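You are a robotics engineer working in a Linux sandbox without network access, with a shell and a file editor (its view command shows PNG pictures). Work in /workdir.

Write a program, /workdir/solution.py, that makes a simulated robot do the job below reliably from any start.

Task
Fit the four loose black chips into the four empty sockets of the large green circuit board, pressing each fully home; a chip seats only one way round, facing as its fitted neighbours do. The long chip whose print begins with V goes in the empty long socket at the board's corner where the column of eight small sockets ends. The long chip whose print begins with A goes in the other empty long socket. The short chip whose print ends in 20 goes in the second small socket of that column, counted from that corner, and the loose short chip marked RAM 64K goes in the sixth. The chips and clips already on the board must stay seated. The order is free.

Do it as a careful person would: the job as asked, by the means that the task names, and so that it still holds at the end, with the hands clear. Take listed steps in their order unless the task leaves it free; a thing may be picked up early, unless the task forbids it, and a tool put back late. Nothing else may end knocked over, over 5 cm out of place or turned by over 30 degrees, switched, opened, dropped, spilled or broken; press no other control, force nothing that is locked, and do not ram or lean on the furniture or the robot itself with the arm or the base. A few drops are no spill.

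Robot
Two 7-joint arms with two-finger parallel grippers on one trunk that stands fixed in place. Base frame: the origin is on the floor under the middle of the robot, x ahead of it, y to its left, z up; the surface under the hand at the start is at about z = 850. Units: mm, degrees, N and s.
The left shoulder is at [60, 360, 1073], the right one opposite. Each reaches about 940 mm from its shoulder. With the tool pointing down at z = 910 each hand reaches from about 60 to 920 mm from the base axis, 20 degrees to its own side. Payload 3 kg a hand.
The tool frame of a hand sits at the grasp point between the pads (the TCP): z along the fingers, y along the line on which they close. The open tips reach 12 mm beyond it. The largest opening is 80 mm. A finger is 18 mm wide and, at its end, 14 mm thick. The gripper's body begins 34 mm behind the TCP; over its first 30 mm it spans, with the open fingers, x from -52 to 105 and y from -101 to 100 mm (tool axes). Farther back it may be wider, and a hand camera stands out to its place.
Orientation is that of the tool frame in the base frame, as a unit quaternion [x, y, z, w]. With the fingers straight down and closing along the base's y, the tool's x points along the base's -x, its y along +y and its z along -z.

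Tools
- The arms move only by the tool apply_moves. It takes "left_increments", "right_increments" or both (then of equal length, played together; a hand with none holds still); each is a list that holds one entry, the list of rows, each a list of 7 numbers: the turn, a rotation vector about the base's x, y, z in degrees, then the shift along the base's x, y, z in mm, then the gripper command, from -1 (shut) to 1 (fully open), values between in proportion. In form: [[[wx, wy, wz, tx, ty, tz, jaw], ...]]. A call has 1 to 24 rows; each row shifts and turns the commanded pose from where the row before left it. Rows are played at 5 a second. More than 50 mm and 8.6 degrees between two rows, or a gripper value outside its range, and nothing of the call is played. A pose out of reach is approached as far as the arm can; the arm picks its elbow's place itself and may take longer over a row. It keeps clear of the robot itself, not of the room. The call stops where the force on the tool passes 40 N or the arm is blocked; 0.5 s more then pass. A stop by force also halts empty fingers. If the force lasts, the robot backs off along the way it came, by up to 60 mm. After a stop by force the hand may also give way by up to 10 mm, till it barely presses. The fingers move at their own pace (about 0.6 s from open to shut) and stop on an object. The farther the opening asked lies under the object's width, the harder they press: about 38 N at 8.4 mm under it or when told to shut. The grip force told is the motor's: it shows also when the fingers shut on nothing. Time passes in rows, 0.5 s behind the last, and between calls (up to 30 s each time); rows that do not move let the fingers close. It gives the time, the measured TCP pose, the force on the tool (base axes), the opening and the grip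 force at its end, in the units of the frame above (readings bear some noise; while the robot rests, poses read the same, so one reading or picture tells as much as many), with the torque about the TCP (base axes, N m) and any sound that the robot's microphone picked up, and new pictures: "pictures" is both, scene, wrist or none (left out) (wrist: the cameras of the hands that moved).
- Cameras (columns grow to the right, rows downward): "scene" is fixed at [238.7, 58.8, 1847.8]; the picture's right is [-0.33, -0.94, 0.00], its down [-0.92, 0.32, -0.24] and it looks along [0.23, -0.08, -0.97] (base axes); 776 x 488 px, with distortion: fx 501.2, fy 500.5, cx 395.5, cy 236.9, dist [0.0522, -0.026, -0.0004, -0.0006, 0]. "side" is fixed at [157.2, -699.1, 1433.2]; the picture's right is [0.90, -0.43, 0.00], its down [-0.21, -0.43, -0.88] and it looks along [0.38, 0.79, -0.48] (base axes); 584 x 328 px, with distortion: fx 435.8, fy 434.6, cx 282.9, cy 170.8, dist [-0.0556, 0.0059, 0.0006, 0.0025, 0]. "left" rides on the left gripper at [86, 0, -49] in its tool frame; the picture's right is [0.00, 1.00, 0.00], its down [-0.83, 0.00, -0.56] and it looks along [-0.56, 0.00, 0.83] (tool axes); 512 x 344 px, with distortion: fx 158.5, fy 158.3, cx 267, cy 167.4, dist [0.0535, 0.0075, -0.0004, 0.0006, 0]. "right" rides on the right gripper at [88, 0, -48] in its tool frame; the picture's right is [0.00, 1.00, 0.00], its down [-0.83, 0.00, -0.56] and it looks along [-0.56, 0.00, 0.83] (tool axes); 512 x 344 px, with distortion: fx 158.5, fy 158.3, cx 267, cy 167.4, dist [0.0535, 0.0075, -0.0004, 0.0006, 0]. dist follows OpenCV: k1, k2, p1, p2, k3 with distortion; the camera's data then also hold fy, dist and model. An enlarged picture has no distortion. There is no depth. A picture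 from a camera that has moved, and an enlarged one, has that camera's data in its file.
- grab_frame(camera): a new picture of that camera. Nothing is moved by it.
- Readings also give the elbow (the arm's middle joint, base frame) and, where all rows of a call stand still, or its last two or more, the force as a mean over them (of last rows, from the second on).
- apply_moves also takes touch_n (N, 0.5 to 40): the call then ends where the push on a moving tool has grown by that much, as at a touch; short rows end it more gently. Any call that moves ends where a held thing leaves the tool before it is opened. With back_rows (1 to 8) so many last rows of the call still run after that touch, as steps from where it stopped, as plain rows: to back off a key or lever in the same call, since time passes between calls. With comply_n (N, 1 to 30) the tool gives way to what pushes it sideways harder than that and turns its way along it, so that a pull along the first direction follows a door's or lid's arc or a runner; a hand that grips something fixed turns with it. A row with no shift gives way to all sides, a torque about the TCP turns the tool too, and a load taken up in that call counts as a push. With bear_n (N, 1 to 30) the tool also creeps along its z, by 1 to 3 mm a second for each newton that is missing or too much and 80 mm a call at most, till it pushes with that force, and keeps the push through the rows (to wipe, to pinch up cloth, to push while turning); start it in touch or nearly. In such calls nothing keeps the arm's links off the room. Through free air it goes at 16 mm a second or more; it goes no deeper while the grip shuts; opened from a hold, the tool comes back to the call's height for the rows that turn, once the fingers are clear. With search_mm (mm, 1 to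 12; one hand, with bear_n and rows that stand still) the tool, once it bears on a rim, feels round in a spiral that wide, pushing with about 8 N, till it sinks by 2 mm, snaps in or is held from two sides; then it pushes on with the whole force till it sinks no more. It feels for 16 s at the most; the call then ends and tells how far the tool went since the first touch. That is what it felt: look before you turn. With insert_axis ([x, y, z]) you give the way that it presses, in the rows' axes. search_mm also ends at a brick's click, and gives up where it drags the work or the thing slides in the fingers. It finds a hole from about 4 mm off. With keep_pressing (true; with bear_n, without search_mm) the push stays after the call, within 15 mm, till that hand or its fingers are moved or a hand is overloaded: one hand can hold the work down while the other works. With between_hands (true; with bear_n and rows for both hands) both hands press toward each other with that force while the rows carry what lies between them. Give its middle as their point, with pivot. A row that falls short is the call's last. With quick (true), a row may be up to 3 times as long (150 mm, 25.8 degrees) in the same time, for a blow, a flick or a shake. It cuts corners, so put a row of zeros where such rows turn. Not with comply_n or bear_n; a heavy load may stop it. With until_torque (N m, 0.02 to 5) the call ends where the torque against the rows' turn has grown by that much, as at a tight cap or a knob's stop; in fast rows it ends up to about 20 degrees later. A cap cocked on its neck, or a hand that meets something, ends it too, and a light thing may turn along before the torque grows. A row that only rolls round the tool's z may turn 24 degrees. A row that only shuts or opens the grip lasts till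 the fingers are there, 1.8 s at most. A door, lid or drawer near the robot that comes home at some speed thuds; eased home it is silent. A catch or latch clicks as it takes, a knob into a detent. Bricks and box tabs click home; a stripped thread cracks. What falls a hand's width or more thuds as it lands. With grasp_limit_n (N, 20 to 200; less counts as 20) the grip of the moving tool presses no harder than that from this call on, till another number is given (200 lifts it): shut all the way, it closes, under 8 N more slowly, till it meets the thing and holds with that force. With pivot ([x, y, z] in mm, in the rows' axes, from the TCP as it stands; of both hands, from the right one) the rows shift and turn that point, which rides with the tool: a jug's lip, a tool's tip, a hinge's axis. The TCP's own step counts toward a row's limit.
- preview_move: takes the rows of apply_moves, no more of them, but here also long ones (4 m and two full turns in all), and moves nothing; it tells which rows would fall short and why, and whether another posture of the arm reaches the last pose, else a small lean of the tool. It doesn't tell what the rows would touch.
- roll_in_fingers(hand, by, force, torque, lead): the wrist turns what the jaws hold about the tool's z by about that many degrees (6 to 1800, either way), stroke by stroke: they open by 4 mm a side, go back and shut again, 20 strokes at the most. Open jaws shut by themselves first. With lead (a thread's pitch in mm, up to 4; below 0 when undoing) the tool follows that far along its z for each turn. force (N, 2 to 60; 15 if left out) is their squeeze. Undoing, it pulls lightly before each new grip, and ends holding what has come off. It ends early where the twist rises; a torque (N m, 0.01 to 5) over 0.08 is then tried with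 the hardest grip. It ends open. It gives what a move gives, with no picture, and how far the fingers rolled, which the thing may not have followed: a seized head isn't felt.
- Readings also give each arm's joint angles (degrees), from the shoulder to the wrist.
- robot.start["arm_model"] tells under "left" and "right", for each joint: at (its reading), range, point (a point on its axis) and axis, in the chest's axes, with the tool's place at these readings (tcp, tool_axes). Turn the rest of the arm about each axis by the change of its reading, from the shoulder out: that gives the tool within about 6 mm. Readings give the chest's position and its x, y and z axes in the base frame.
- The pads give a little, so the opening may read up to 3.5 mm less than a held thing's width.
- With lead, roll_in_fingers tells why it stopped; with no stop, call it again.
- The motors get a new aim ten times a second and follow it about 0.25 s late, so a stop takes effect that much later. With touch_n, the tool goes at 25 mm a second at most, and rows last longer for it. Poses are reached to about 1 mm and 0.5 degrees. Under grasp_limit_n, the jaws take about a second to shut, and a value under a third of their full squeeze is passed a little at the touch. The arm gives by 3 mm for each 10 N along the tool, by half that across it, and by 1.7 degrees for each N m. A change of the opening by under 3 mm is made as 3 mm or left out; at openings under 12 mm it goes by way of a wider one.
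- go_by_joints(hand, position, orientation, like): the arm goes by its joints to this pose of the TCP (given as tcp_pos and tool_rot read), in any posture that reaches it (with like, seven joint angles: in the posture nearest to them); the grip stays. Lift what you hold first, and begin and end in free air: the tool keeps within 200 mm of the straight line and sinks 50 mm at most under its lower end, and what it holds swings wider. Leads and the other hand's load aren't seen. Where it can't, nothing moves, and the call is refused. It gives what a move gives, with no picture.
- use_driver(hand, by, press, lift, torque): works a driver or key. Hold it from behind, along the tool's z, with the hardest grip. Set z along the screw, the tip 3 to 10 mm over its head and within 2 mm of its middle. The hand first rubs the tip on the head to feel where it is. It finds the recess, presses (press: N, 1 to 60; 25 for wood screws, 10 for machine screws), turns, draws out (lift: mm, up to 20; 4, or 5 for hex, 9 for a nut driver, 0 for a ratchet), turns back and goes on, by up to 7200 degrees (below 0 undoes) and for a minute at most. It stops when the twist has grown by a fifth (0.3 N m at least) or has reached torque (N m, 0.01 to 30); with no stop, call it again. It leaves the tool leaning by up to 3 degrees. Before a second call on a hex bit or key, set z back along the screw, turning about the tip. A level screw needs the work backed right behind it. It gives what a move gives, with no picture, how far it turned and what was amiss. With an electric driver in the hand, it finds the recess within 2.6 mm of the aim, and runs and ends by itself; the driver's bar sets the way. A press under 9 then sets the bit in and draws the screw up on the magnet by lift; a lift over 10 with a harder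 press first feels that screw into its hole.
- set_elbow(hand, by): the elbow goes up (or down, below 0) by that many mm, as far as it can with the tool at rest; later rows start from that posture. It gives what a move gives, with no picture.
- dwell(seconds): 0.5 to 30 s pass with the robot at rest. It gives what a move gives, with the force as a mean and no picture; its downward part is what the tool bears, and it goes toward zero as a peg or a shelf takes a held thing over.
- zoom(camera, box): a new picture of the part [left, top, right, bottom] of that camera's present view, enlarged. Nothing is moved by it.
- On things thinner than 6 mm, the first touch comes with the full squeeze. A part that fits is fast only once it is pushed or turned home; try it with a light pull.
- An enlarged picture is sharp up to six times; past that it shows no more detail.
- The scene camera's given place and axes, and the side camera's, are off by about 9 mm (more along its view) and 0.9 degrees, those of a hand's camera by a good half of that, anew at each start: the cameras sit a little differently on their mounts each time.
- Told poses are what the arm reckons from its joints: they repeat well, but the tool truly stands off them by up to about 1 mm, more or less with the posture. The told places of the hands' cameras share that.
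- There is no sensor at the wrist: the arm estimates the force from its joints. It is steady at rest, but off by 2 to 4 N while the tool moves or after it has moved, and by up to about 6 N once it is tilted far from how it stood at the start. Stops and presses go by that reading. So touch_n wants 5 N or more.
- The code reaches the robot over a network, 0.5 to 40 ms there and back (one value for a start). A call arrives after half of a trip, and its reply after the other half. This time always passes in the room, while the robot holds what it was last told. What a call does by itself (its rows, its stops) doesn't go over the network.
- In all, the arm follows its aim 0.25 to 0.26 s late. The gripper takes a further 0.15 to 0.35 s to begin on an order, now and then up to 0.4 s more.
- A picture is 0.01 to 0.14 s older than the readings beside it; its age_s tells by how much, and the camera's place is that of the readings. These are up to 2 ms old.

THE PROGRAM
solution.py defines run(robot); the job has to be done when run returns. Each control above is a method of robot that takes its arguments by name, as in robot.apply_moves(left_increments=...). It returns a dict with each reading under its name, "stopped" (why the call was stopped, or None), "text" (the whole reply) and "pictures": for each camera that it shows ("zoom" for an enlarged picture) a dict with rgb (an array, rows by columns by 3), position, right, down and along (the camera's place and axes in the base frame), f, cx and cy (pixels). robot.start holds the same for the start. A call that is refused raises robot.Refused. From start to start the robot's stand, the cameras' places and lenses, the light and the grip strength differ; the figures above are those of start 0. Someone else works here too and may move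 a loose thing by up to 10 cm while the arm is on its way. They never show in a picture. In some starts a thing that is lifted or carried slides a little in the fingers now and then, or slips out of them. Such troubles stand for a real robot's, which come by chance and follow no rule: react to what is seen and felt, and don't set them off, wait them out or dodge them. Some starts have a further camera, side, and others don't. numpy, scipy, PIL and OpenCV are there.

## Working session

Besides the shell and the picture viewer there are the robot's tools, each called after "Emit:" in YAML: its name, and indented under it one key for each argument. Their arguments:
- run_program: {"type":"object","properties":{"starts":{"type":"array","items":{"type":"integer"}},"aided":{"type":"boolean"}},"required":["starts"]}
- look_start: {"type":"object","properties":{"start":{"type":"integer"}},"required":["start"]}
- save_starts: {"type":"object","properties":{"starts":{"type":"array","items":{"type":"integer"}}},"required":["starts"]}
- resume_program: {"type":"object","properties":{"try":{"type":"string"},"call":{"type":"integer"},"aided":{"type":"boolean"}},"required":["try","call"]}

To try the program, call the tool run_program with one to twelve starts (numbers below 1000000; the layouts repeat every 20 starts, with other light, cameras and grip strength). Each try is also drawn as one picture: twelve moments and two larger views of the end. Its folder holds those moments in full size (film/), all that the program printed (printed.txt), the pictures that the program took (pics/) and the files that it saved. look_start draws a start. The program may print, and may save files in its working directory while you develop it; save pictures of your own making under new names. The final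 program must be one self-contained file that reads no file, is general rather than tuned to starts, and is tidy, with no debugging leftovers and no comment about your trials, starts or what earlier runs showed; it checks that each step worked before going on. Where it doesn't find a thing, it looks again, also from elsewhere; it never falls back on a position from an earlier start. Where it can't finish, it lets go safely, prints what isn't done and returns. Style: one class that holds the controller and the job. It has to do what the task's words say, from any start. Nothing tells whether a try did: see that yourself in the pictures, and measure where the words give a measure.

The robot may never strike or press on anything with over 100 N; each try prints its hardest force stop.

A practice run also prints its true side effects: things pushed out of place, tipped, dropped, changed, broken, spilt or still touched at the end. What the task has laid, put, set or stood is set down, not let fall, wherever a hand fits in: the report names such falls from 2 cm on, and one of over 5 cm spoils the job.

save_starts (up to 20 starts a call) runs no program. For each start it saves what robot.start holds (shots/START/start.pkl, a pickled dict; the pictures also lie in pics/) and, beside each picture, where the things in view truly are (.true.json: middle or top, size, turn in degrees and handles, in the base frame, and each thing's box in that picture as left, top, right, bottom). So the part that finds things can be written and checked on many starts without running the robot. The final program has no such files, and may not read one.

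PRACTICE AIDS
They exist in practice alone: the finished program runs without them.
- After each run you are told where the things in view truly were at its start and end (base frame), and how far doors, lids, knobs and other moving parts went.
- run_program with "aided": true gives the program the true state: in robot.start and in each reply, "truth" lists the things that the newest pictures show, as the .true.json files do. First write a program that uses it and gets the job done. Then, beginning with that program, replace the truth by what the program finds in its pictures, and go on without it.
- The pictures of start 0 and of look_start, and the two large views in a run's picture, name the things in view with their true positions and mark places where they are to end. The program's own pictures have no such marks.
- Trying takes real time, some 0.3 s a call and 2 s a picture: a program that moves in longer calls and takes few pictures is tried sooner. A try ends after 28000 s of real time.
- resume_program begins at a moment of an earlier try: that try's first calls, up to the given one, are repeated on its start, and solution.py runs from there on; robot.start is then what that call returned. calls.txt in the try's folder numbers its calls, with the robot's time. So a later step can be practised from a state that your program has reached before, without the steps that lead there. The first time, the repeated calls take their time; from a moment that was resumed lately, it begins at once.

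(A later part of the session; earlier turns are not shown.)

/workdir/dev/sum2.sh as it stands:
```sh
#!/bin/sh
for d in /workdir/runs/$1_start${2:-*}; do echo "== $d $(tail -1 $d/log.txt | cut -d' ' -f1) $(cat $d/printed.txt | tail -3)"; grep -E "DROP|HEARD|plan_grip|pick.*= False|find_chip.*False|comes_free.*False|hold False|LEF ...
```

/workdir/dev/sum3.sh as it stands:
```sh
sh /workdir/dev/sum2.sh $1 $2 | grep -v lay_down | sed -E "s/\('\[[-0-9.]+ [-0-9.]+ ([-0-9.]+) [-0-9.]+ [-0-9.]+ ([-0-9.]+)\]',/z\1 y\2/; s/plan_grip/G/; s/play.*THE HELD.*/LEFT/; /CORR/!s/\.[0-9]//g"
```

Emit:
run_program:
  starts: [3,4,5,6,10,11]
  aided: true

```text
start 3: the program ran to its end; ended at 870 s after 546 calls; force stops 0; side effects: none; picture: runs/020_start3/film.png
truly, at the start (base frame, mm): circuit board middle [693.0, -66.0, 865.0], turned -90.0 degrees; tester socket lever middle [585.0, 339.0, 901.0], turned to 0.0 degrees (shut 0.0, open 85.0); test key middle [592.0, 280.0, 878.0], slid to -0.0 (shut 0.0, open 2.0); spare memory chip middle [470.0, 150.0, 853.0], turned -90.0 degrees; memory chip tester middle [618.0, 310.0, 872.0], turned -90.0 degrees; U11 memory chip middle [400.0, 110.0, 853.0], turned -90.0 degrees; block battery middle [670.0, 319.0, 888.0], turned -90.0 degrees; processor chip middle [622.0, -76.0, 861.0], turned -90.0 degrees; video chip middle [450.0, 50.0, 854.0], turned -90.0 degrees; windowed chip middle [553.0, 428.0, 859.0], turned -92.0 degrees; red crocodile clip middle [712.0, -8.0, 886.0], turned -90.0 degrees; colour trimmer middle [633.0, 94.0, 860.0], turned to 40.0 degrees (shut 0.0, open 240.0); windowed chip middle [591.0, 428.0, 859.0], turned -87.0 degrees; block battery middle [652.0, 386.0,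 858.0], turned -6.0 degrees; U16 memory chip middle [654.0, 86.0, 861.0], turned -90.0 degrees; display chip middle [622.0, -13.0, 861.0], turned -90.0 degrees
truly, at the end (base frame, mm): circuit board middle [694.0, -66.0, 865.0], turned -90.0 degrees; tester socket lever middle [585.0, 339.0, 901.0], turned to 0.0 degrees (shut 0.0, open 85.0); red test probe middle [534.0, -416.0, 856.0], turned -90.0 degrees; windowed chip middle [553.0, 428.0, 859.0], turned -92.0 degrees; red banana plug middle [566.0, -395.0, 855.0], turned 63.0 degrees; chip tray middle [572.0, 450.0, 854.0], turned -90.0 degrees; windowed chip middle [591.0, 428.0, 859.0], turned -87.0 degrees; black test probe middle [606.0, -416.0, 856.0], turned -90.0 degrees; test key middle [592.0, 280.0, 878.0], slid to -0.0 (shut 0.0, open 2.0); memory chip tester middle [618.0, 310.0, 872.0], turned -90.0 degrees; black banana plug middle [638.0, -395.0, 855.0], turned 82.0 degrees; block battery middle [652.0, 386.0, 858.0], turned -6.0 degrees; block battery middle [670.0, 319.0, 888.0], turned -90.0 degrees; flux brush middle [542.0, 650.0, 860.0], turned -86.0 degrees; battery cell middle [495.0, -650.0, 857.0], turned -82.0 degrees; brass wool tip cleaner middle [695.0, -422.0, 864.0], turned -90.0 degrees
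truly, parts that move: tester socket lever turns from 0 (shut) to 85 (open) degrees: 0 at the start, 0 to 0 on the way, 0 at the end; test key slides from 0 (shut) to 2 (open) mm: -0 at the start, -0 to -0 on the way, -0 at the end; colour trimmer turns from 0 (shut) to 240 (open) degrees: 40 at the start, 40 to 40 on the way, 40 at the end; eraser timer dial turns from 0 (shut) to 270 (open) degrees: 0 at the start, 0 to 0 on the way, 0 at the end; eraser start key slides from 0 (shut) to 2 (open) mm: -0 at the start, -0 to -0 on the way, -0 at the end; channel switch slides from 0 (shut) to 4 (open) mm: 0 at the start, 0 to 0 on the way, 0 at the end; board power switch turns from 0 (shut) to 22 (open) degrees: -0 at the start, -0 to -0 on the way, -0 at the end

start 4: the program ran to its end; ended at 1166 s after 744 calls; force stops 0; side effects: none; picture: runs/020_start4/film.png
truly, at the start (base frame, mm): circuit board middle [643.0, -116.0, 865.0], turned -90.0 degrees; processor chip middle [572.0, -126.0, 861.0], turned -90.0 degrees; tester socket lever middle [535.0, 289.0, 901.0], turned to 0.0 degrees (shut 0.0, open 85.0); test key middle [542.0, 230.0, 878.0], slid to -0.0 (shut 0.0, open 2.0); black banana plug middle [588.0, -445.0, 855.0], turned 82.0 degrees; red banana plug middle [516.0, -445.0, 855.0], turned 63.0 degrees; black test probe middle [556.0, -466.0, 856.0], turned -90.0 degrees; block battery middle [620.0, 269.0, 888.0], turned -90.0 degrees; brass wool tip cleaner middle [645.0, -472.0, 864.0], turned -90.0 degrees; memory chip tester middle [568.0, 260.0, 872.0], turned -90.0 degrees; reading glasses middle [744.0, -395.0, 858.0], turned -102.0 degrees; display chip middle [572.0, -63.0, 861.0], turned -90.0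 degrees; red test probe middle [484.0, -466.0, 856.0], turned -90.0 degrees; red crocodile clip middle [662.0, -58.0, 886.0], turned -90.0 degrees; silicone work mat middle [688.0, -112.0, 852.0], turned -91.0 degrees; spare memory chip middle [420.0, 100.0, 853.0], turned -90.0 degrees
truly, at the end (base frame, mm): circuit board middle [642.0, -115.0, 865.0], turned -90.0 degrees; windowed chip middle [503.0, 378.0, 859.0], turned -92.0 degrees; red test probe middle [484.0, -466.0, 856.0], turned -90.0 degrees; tester socket lever middle [535.0, 289.0, 901.0], turned to 0.0 degrees (shut 0.0, open 85.0); red banana plug middle [516.0, -445.0, 855.0], turned 63.0 degrees; chip tray middle [522.0, 400.0, 854.0], turned -90.0 degrees; windowed chip middle [541.0, 378.0, 859.0], turned -87.0 degrees; black test probe middle [556.0, -466.0, 856.0], turned -90.0 degrees; black banana plug middle [588.0, -445.0, 855.0], turned 82.0 degrees; flux brush middle [492.0, 600.0, 860.0], turned -86.0 degrees; block battery middle [602.0, 336.0, 858.0], turned -6.0 degrees; eraser start key middle [682.0, 384.0, 909.0], slid to -0.0 (shut 0.0, open 2.0); cartridge middle [609.0, 523.0, 860.0], turned -85.0 degrees; test key middle [542.0, 230.0, 878.0], slid to -0.0 (shut 0.0, open 2.0); memory chip tester middle [568.0, 260.0, 872.0], turned -90.0 degrees; block battery middle [620.0, 269.0, 888.0], turned -90.0 degrees
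truly, parts that move: tester socket lever turns from 0 (shut) to 85 (open) degrees: 0 at the start, 0 to 0 on the way, 0 at the end; test key slides from 0 (shut) to 2 (open) mm: -0 at the start, -0 to -0 on the way, -0 at the end; eraser start key slides from 0 (shut) to 2 (open) mm: -0 at the start, -0 to -0 on the way, -0 at the end; channel switch slides from 0 (shut) to 4 (open) mm: 0 at the start, 0 to 0 on the way, 0 at the end; colour trimmer turns from 0 (shut) to 240 (open) degrees: 40 at the start, 40 to 40 on the way, 40 at the end; board power switch turns from 0 (shut) to 22 (open) degrees: -0 at the start, -0 to -0 on the way, -0 at the end; multimeter dial turns from 0 (shut) to 150 (open) degrees: -0 at the start, -0 to -0 on the way, -0 at the end; monitor switch turns from 0 (shut) to 24 (open) degrees: -0 at the start, -0 to -0 on the way, -0 at the end
Not done: the chip marked "V" is not seated in its socket.

start 5: the program ran to its end; ended at 990 s after 631 calls; force stops 0; side effects: none; picture: runs/020_start5/film.png
truly, at the start (base frame, mm): circuit board middle [693.0, -116.0, 865.0], turned -90.0 degrees; red banana plug middle [566.0, -445.0, 855.0], turned 63.0 degrees; processor chip middle [622.0, -126.0, 861.0], turned -90.0 degrees; red test probe middle [534.0, -466.0, 856.0], turned -90.0 degrees; block battery middle [670.0, 269.0, 888.0], turned -90.0 degrees; test key middle [592.0, 230.0, 878.0], slid to -0.0 (shut 0.0, open 2.0); sound chip middle [450.0, -100.0, 854.0], turned -90.0 degrees; black banana plug middle [638.0, -445.0, 855.0], turned 82.0 degrees; black test probe middle [606.0, -466.0, 856.0], turned -90.0 degrees; memory chip tester middle [618.0, 260.0, 872.0], turned -90.0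 degrees; eraser timer dial middle [724.0, 338.0, 884.0], turned to 0.0 degrees (shut 0.0, open 270.0); eraser start key middle [732.0, 384.0, 909.0], slid to -0.0 (shut 0.0, open 2.0); display chip middle [622.0, -63.0, 861.0], turned -90.0 degrees; block battery middle [652.0, 336.0, 858.0], turned -6.0 degrees; brass wool tip cleaner middle [695.0, -472.0, 864.0], turned -90.0 degrees; windowed chip middle [591.0, 378.0, 859.0], turned -87.0 degrees
truly, at the end (base frame, mm): circuit board middle [694.0, -115.0, 865.0], turned -90.0 degrees; red test probe middle [534.0, -466.0, 856.0], turned -90.0 degrees; windowed chip middle [553.0, 378.0, 859.0], turned -92.0 degrees; red banana plug middle [566.0, -445.0, 855.0], turned 63.0 degrees; tester socket lever middle [585.0, 289.0, 901.0], turned to 0.0 degrees (shut 0.0, open 85.0); chip tray middle [572.0, 400.0, 854.0], turned -90.0 degrees; windowed chip middle [591.0, 378.0, 859.0], turned -87.0 degrees; black test probe middle [606.0, -466.0, 856.0], turned -90.0 degrees; flux brush middle [542.0, 600.0, 860.0], turned -86.0 degrees; black banana plug middle [638.0, -445.0, 855.0], turned 82.0 degrees; test key middle [592.0, 230.0, 878.0], slid to -0.0 (shut 0.0, open 2.0); block battery middle [652.0, 336.0, 858.0], turned -6.0 degrees; memory chip tester middle [618.0, 260.0, 872.0], turned -90.0 degrees; cartridge middle [659.0, 523.0, 860.0], turned -85.0 degrees; block battery middle [670.0, 269.0, 888.0], turned -90.0 degrees; eraser start key middle [732.0, 384.0, 909.0], slid to -0.0 (shut 0.0, open 2.0)
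truly, parts that move: test key slides from 0 (shut) to 2 (open) mm: -0 at the start, -0 to -0 on the way, -0 at the end; eraser timer dial turns from 0 (shut) to 270 (open) degrees: 0 at the start, 0 to 0 on the way, 0 at the end; eraser start key slides from 0 (shut) to 2 (open) mm: -0 at the start, -0 to -0 on the way, -0 at the end; tester socket lever turns from 0 (shut) to 85 (open) degrees: 0 at the start, 0 to 0 on the way, 0 at the end; channel switch slides from 0 (shut) to 4 (open) mm: 0 at the start, 0 to 0 on the way, 0 at the end; colour trimmer turns from 0 (shut) to 240 (open) degrees: 40 at the start, 40 to 40 on the way, 40 at the end; board power switch turns from 0 (shut) to 22 (open) degrees: -0 at the start, -0 to -0 on the way, -0 at the end

start 6: the program ran to its end; ended at 667 s after 454 calls; force stops 0; side effects: none; picture: runs/020_start6/film.png
truly, at the start (base frame, mm): circuit board middle [693.0, -66.0, 865.0], turned -90.0 degrees; tester socket lever middle [585.0, 339.0, 901.0], turned to 0.0 degrees (shut 0.0, open 85.0); block battery middle [670.0, 319.0, 888.0], turned -90.0 degrees; test key middle [592.0, 280.0, 878.0], slid to -0.0 (shut 0.0, open 2.0); memory chip tester middle [618.0, 310.0, 872.0], turned -90.0 degrees; eraser start key middle [732.0, 434.0, 909.0], slid to -0.0 (shut 0.0, open 2.0); eraser timer dial middle [724.0, 388.0, 884.0], turned to 0.0 degrees (shut 0.0, open 270.0); block battery middle [652.0, 386.0, 858.0], turned -6.0 degrees; windowed chip middle [591.0, 428.0, 859.0], turned -87.0 degrees; processor chip middle [622.0, -76.0, 861.0], turned -90.0 degrees; windowed chip middle [553.0, 428.0, 859.0], turned -92.0 degrees; ultraviolet eraser middle [791.0, 434.0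, 889.0], turned -90.0 degrees; chip tray middle [572.0, 450.0, 854.0], turned -90.0 degrees; eraser drawer middle [766.0, 460.0, 869.0], slid to 0.0 (shut 0.0, open 85.0); display chip middle [622.0, -13.0, 861.0], turned -90.0 degrees; red crocodile clip middle [712.0, -8.0, 886.0], turned -90.0 degrees
truly, at the end (base frame, mm): circuit board middle [694.0, -66.0, 865.0], turned -90.0 degrees; tester socket lever middle [585.0, 339.0, 901.0], turned to 0.0 degrees (shut 0.0, open 85.0); red test probe middle [534.0, -416.0, 856.0], turned -90.0 degrees; windowed chip middle [553.0, 428.0, 859.0], turned -92.0 degrees; red banana plug middle [566.0, -395.0, 855.0], turned 63.0 degrees; chip tray middle [572.0, 450.0, 854.0], turned -90.0 degrees; windowed chip middle [591.0, 428.0, 859.0], turned -87.0 degrees; black test probe middle [606.0, -416.0, 856.0], turned -90.0 degrees; test key middle [592.0, 280.0, 878.0], slid to -0.0 (shut 0.0, open 2.0); memory chip tester middle [618.0, 310.0, 872.0], turned -90.0 degrees; black banana plug middle [638.0, -395.0, 855.0], turned 82.0 degrees; block battery middle [652.0, 386.0, 858.0], turned -6.0 degrees; block battery middle [670.0, 319.0, 888.0], turned -90.0 degrees; flux brush middle [542.0, 650.0, 860.0], turned -86.0 degrees; battery cell middle [495.0, -650.0, 857.0], turned -82.0 degrees; brass wool tip cleaner middle [695.0, -422.0, 864.0], turned -90.0 degrees
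truly, parts that move: tester socket lever turns from 0 (shut) to 85 (open) degrees: 0 at the start, 0 to 0 on the way, 0 at the end; test key slides from 0 (shut) to 2 (open) mm: -0 at the start, -0 to -0 on the way, -0 at the end; eraser start key slides from 0 (shut) to 2 (open) mm: -0 at the start, -0 to -0 on the way, -0 at the end; eraser timer dial turns from 0 (shut) to 270 (open) degrees: 0 at the start, 0 to 0 on the way, 0 at the end; eraser drawer slides from 0 (shut) to 85 (open) mm: 0 at the start, 0 to 0 on the way, 0 at the end; channel switch slides from 0 (shut) to 4 (open) mm: 0 at the start, 0 to 0 on the way, 0 at the end; colour trimmer turns from 0 (shut) to 240 (open) degrees: 40 at the start, 40 to 40 on the way, 40 at the end; board power switch turns from 0 (shut) to 22 (open) degrees: -0 at the start, -0 to -0 on the way, -0 at the end

start 10: the program ran to its end; ended at 1165 s after 793 calls; force stops 0; side effects: none; picture: runs/020_start10/film.png
truly, at the start (base frame, mm): circuit board middle [643.0, -116.0, 865.0], turned -90.0 degrees; block battery middle [620.0, 269.0, 888.0], turned -90.0 degrees; tester socket lever middle [535.0, 289.0, 901.0], turned to 0.0 degrees (shut 0.0, open 85.0); test key middle [542.0, 230.0, 878.0], slid to -0.0 (shut 0.0, open 2.0); eraser start key middle [682.0, 384.0, 909.0], slid to -0.0 (shut 0.0, open 2.0); eraser timer dial middle [674.0, 338.0, 884.0], turned to 0.0 degrees (shut 0.0, open 270.0); memory chip tester middle [568.0, 260.0, 872.0], turned -90.0 degrees; block battery middle [602.0, 336.0, 858.0], turned -6.0 degrees; processor chip middle [572.0, -126.0, 861.0], turned -90.0 degrees; ultraviolet eraser middle [741.0, 384.0, 889.0], turned -90.0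 degrees; red crocodile clip middle [662.0, -58.0, 886.0], turned -90.0 degrees; jumper clip middle [761.0, 178.0, 855.0], turned -90.0 degrees; windowed chip middle [541.0, 378.0, 859.0], turned -87.0 degrees; silicone work mat middle [688.0, -112.0, 852.0], turned -91.0 degrees; reading glasses middle [744.0, -395.0, 858.0], turned -102.0 degrees; black crocodile clip middle [748.0, -116.0, 864.0], turned -90.0 degrees
truly, at the end (base frame, mm): circuit board middle [644.0, -116.0, 865.0], turned -90.0 degrees; windowed chip middle [503.0, 378.0, 859.0], turned -92.0 degrees; red test probe middle [484.0, -466.0, 856.0], turned -90.0 degrees; tester socket lever middle [535.0, 289.0, 901.0], turned to 0.0 degrees (shut 0.0, open 85.0); red banana plug middle [516.0, -445.0, 855.0], turned 63.0 degrees; chip tray middle [522.0, 400.0, 854.0], turned -90.0 degrees; windowed chip middle [541.0, 378.0, 859.0], turned -87.0 degrees; black test probe middle [556.0, -466.0, 856.0], turned -90.0 degrees; black banana plug middle [588.0, -445.0, 855.0], turned 82.0 degrees; flux brush middle [492.0, 600.0, 860.0], turned -86.0 degrees; block battery middle [602.0, 336.0, 858.0], turned -6.0 degrees; eraser start key middle [682.0, 384.0, 909.0], slid to -0.0 (shut 0.0, open 2.0); cartridge middle [609.0, 523.0, 860.0], turned -85.0 degrees; test key middle [542.0, 230.0, 878.0], slid to -0.0 (shut 0.0, open 2.0); memory chip tester middle [568.0, 260.0, 872.0], turned -90.0 degrees; brass wool tip cleaner middle [645.0, -472.0, 864.0], turned -90.0 degrees
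truly, parts that move: tester socket lever turns from 0 (shut) to 85 (open) degrees: 0 at the start, 0 to 0 on the way, 0 at the end; test key slides from 0 (shut) to 2 (open) mm: -0 at the start, -0 to -0 on the way, -0 at the end; eraser start key slides from 0 (shut) to 2 (open) mm: -0 at the start, -0 to -0 on the way, -0 at the end; eraser timer dial turns from 0 (shut) to 270 (open) degrees: 0 at the start, 0 to 0 on the way, 0 at the end; channel switch slides from 0 (shut) to 4 (open) mm: 0 at the start, 0 to 0 on the way, 0 at the end; colour trimmer turns from 0 (shut) to 240 (open) degrees: 40 at the start, 40 to 40 on the way, 40 at the end; board power switch turns from 0 (shut) to 22 (open) degrees: -0 at the start, -0 to -0 on the way, -0 at the end; multimeter dial turns from 0 (shut) to 150 (open) degrees: -0 at the start, -0 to -0 on the way, -0 at the end
Not done: the chip marked "20" is not seated in its socket.

start 11: the program ran to its end; ended at 1121 s after 855 calls; force stops 0; side effects: sound chip tipped; picture: runs/020_start11/film.png
truly, at the start (base frame, mm): circuit board middle [693.0, -116.0, 865.0], turned -90.0 degrees; tester socket lever middle [585.0, 289.0, 901.0], turned to 0.0 degrees (shut 0.0, open 85.0); test key middle [592.0, 230.0, 878.0], slid to -0.0 (shut 0.0, open 2.0); block battery middle [670.0, 269.0, 888.0], turned -90.0 degrees; memory chip tester middle [618.0, 260.0, 872.0], turned -90.0 degrees; block battery middle [652.0, 336.0, 858.0], turned -6.0 degrees; eraser timer dial middle [724.0, 338.0, 884.0], turned to 0.0 degrees (shut 0.0, open 270.0); eraser start key middle [732.0, 384.0, 909.0], slid to -0.0 (shut 0.0, open 2.0); windowed chip middle [591.0, 378.0, 859.0], turned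 -87.0 degrees; windowed chip middle [553.0, 378.0, 859.0], turned -92.0 degrees; processor chip middle [622.0, -126.0, 861.0], turned -90.0 degrees; chip tray middle [572.0, 400.0, 854.0], turned -90.0 degrees; colour trimmer middle [633.0, 44.0, 860.0], turned to 40.0 degrees (shut 0.0, open 240.0); ultraviolet eraser middle [791.0, 384.0, 889.0], turned -90.0 degrees; spare memory chip middle [470.0, 100.0, 853.0], turned -90.0 degrees; U16 memory chip middle [654.0, 36.0, 861.0], turned -90.0 degrees
truly, at the end (base frame, mm): circuit board middle [694.0, -117.0, 865.0], turned -90.0 degrees; red test probe middle [534.0, -466.0, 856.0], turned -90.0 degrees; windowed chip middle [553.0, 378.0, 859.0], turned -92.0 degrees; red banana plug middle [566.0, -445.0, 855.0], turned 63.0 degrees; tester socket lever middle [585.0, 289.0, 901.0], turned to 0.0 degrees (shut 0.0, open 85.0); chip tray middle [572.0, 400.0, 854.0], turned -90.0 degrees; windowed chip middle [591.0, 378.0, 859.0], turned -87.0 degrees; black test probe middle [606.0, -466.0, 856.0], turned -90.0 degrees; flux brush middle [542.0, 600.0, 860.0], turned -86.0 degrees; black banana plug middle [638.0, -445.0, 855.0], turned 82.0 degrees; test key middle [592.0, 230.0, 878.0], slid to -0.0 (shut 0.0, open 2.0); block battery middle [652.0, 336.0, 858.0], turned -6.0 degrees; memory chip tester middle [618.0, 260.0, 872.0], turned -90.0 degrees; cartridge middle [659.0, 523.0, 860.0], turned -85.0 degrees; block battery middle [670.0, 269.0, 888.0], turned -90.0 degrees; eraser start key middle [732.0, 384.0, 909.0], slid to -0.0 (shut 0.0, open 2.0)
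truly, parts that move: tester socket lever turns from 0 (shut) to 85 (open) degrees: 0 at the start, 0 to 0 on the way, 0 at the end; test key slides from 0 (shut) to 2 (open) mm: -0 at the start, -0 to -0 on the way, -0 at the end; eraser timer dial turns from 0 (shut) to 270 (open) degrees: 0 at the start, 0 to 0 on the way, 0 at the end; eraser start key slides from 0 (shut) to 2 (open) mm: -0 at the start, -0 to -0 on the way, -0 at the end; colour trimmer turns from 0 (shut) to 240 (open) degrees: 40 at the start, 40 to 40 on the way, 40 at the end; channel switch slides from 0 (shut) to 4 (open) mm: 0 at the start, 0 to 0 on the way, 0 at the end; board power switch turns from 0 (shut) to 22 (open) degrees: -0 at the start, -0 to -0 on the way, -0 at the end; multimeter dial turns from 0 (shut) to 150 (open) degrees: -0 at the start, -0 to -0 on the way, -0 at the end
Not done: the chip marked "A" is not seated in its socket.
```

```bash
cd /workdir; sh dev/sum3.sh 020 | grep -vE "G [LS]\[[34][0-9][0-9] .* tilt [012] "
```

```text
== /workdir/runs/020_start10 1164|2161|v179 Not done: the chip marked "20" is not seated in its socket.
58|v18 >> DROP V False [-0 36 17 0 -0 0]
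92|v23 G L[514 1 851 -177 -0 90] tilt 177 z866 y0 False, 0)
158|v28 G L[379 0 850 -178 0 79] tilt 179 z867 y-10 False, -20)
245|v37 HEARD snap
274|v45 >> DROP 20 True [30 2 17 0 -0 18]
465|v70 find_chip 20 = False
497|v78 >> DROP 64K True [21 3 17 0 0 17]
551|v85 G S[666 58 863 0 0 107] tilt 1 z872 y-73 True, 0)
560|v87 CORR 0.19
616|v96 HEARD snap
646|v102 LEFT
662|v107 G L[516 -194 859 -0 0 89] tilt 0 z867 y89 True, 0)
674|v111 >> DROP A True [3 46 17 0 -0 -4]
692|v115 G L[541 -187 863 -90 -0 82] tilt 91 z875 y-7 False, 0)
729|v117 CORR 0.13
775|v126 G L[405 -100 858 89 -0 89] tilt 89 z872 y-1 False, 35)
871|v135 HEARD snap
895|v138 G S[599 77 856 89 -0 173] tilt 89 z868 y-96 False, 0)
954|v142 G S[403 -101 849 -179 0 109] tilt 179 z865 y19 False, -20)
1057|v154 LEFT
1082|v160 LEFT
1095|v164 G S[618 92 859 1 0 89] tilt 2 z867 y-0 False, 0)
1113|v172 G S[620 36 864 1 -0 89] tilt 1 None
1160|v179 G S[619 36 864 1 -0 89] tilt 1 None
== /workdir/runs/020_start11 1121|2271|v159 Not done: the chip marked "A" is not seated in its socket.
58|v18 >> DROP V False [-0 38 18 -0 -0 -0]
119|v22 G L[583 0 861 -11 -1 86] tilt 12 z870 y-93 True, 0)
125|v24 CORR 0.20
181|v33 HEARD snap
205|v41 >> DROP 20 False [6 0 17 -0 0 -0]
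262|v48 G S[666 42 863 0 0 89] tilt 0 z871 y-90 True, 0)
271|v50 CORR -0.10
324|v59 HEARD snap
353|v67 >> DROP 64K False [34 0 17 0 -0 -0]
385|v72 G S[719 94 851 -180 -0 90] tilt 180 z866 y0 False, 0)
419|v72 LEFT
446|v77 G S[654 88 851 -180 -0 95] tilt 180 z866 y5 False, 0)
497|v80 G S[390 60 857 -56 1 82] tilt 57 z868 y-7 False, -20)
562|v86 LEFT
642|v101 HEARD snap
672|v107 LEFT
692|v111 G L[517 -155 857 -0 0 90] tilt 1 z865 y90 True, 0)
703|v115 >> DROP A True [5 46 17 -0 -0 0]
907|v135 find_chip A = False
1114|v159 find_chip A = False
== /workdir/runs/020_start3 870|1680|v128 
56|v18 >> DROP V True [0 27 18 -0 0 5]
117|v22 G L[594 54 863 -1 -0 96] tilt 1 z870 y-83 True, 0)
124|v24 CORR 0.05
175|v33 HEARD snap
202|v41 >> DROP 20 True [12 2 17 0 -0 8]
256|v48 G S[665 101 863 3 4 122] tilt 5 z871 y-57 True, 0)
265|v50 CORR 0.20
315|v59 HEARD snap
342|v67 >> DROP 64K True [33 -3 16 -0 0 15]
371|v72 G S[721 141 852 179 -0 96] tilt 179 z867 y6 False, 0)
428|v77 G S[386 108 849 -176 0 89] tilt 176 z865 y-0 False, -20)
491|v84 G S[428 102 854 -98 0 41] tilt 98 z867 y-48 False, -20)
543|v87 G S[414 112 854 -99 -1 69] tilt 100 z867 y-20 False, -20)
594|v90 G S[403 109 854 87 0 82] tilt 88 z867 y-7 False, 35)
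712|v105 HEARD snap
744|v113 >> DROP A True [-3 23 17 -0 -0 10]
763|v117 G L[634 -149 867 20 3 80] tilt 20 z876 y-9 False, 0)
800|v119 CORR 0.38
861|v128 HEARD snap
== /workdir/runs/020_start4 1166|2273|v195 Not done: the chip marked "V" is not seated in its socket.
58|v18 >> DROP V False [-0 2 18 -0 0 -0]
119|v24 G L[569 0 865 -0 0 90] tilt 1 z872 y-90 True, 0)
125|v24 HEARD snap
128|v26 CORR 0.02
131|v26 pick L[569 0 865 -0 0 90] = False
188|v32 G L[569 0 865 -0 0 90] tilt 0 z874 y-90 True, -12)
198|v34 CORR 0.01
200|v34 pick L[569 0 865 -0 0 90] = False
257|v40 G L[569 1 865 0 0 90] tilt 0 z874 y-88 True, 12)
267|v42 CORR -0.01
269|v42 pick L[569 1 865 0 0 90] = False
326|v48 G L[568 1 865 -0 -0 90] tilt 0 z873 y-89 True, 0)
335|v50 CORR 0.10
338|v50 pick L[568 1 865 -0 -0 90] = False
395|v56 G L[568 1 865 -0 -0 90] tilt 0 z874 y-90 True, -12)
404|v58 CORR 0.02
407|v58 pick L[568 1 865 -0 -0 90] = False
430|v66 >> DROP 20 False [5 -0 16 -0 0 -0]
490|v77 G S[614 42 864 0 -1 90] tilt 1 z871 y-90 True, 0)
496|v77 pick S[614 42 864 0 -1 90] = False
551|v88 G S[614 42 864 0 -1 90] tilt 1 z873 y-90 True, 12)
560|v90 CORR 0.28
600|v98 LEFT
651|v105 G S[613 63 862 0 1 89] tilt 2 z872 y-90 True, 0)
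660|v107 CORR -0.02
707|v119 G S[615 37 864 0 0 93] tilt 0 None
766|v130 G S[616 37 864 0 -0 93] tilt 1 None
790|v138 >> DROP 64K False [31 0 17 0 0 0]
841|v146 G S[664 66 863 1 0 90] tilt 1 z872 y-90 True, 0)
850|v148 CORR 0.05
905|v157 HEARD snap
934|v163 LEFT
975|v171 >> DROP A False [0 58 18 0 0 -0]
1031|v178 G L[544 -192 864 -1 1 92] tilt 3 z873 y92 True, 0)
1038|v180 CORR 0.65
1102|v189 HEARD snap
1161|v195 HEARD snap
== /workdir/runs/020_start5 990|2023|v177 
60|v18 >> DROP V True [3 39 18 -0 0 17]
121|v22 G L[580 2 861 -11 -0 95] tilt 11 z870 y-84 True, 0)
128|v24 CORR 0.14
182|v33 HEARD snap
206|v41 >> DROP 20 True [20 4 17 0 -0 9]
266|v49 G S[665 58 862 0 0 98] tilt 1 z872 y-81 True, 0)
275|v51 CORR 0.14
326|v60 HEARD snap
354|v68 >> DROP 64K True [5 -1 17 0 0 11]
412|v78 G S[720 41 863 -0 -1 101] tilt 1 None
464|v88 G S[720 41 864 -0 -1 100] tilt 1 None
518|v98 G S[720 41 863 -0 -0 100] tilt 1 None
574|v108 G S[720 41 864 0 -1 101] tilt 1 None
628|v118 G S[720 41 864 0 -0 100] tilt 1 None
682|v129 G S[721 41 864 0 -1 100] tilt 1 None
736|v139 G S[720 41 864 0 0 100] tilt 1 z875 y9 False, 12)
744|v141 CORR 0.51
784|v149 >> DROP A False [0 12 17 0 -0 -0]
837|v158 G L[635 -191 869 -31 6 81] tilt 32 z876 y-8 False, 0)
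874|v160 CORR 0.13
938|v170 HEARD snap
980|v177 HEARD snap
== /workdir/runs/020_start6 667|1248|v114 
56|v16 LEFT
87|v21 G L[524 50 857 -0 0 89] tilt 0 z865 y-90 True, 0)
98|v25 >> DROP V True [4 41 17 0 -0 -3]
158|v29 G L[580 55 859 -0 -0 85] tilt 1 z870 y-94 True, 0)
164|v31 CORR -0.05
167|v31 LEFT
185|v35 G L[527 54 857 -0 0 86] tilt 0 z865 y-93 True, 0)
212|v40 HEARD snap
237|v48 >> DROP 20 False [38 0 17 0 -0 -0]
292|v52 G S[667 125 861 0 13 90] tilt 14 z871 y-89 True, 0)
301|v54 CORR -0.06
353|v63 HEARD snap
381|v71 >> DROP 64K True [16 3 17 0 0 0]
435|v78 G S[716 103 863 0 5 90] tilt 5 z873 y-89 True, 0)
444|v80 CORR 0.10
501|v89 HEARD snap
534|v97 >> DROP A True [-0 23 18 -0 -0 19]
586|v103 G L[634 -140 871 -0 7 106] tilt 8 z879 y106 True, 0)
594|v105 CORR 0.44
658|v114 HEARD snap
```

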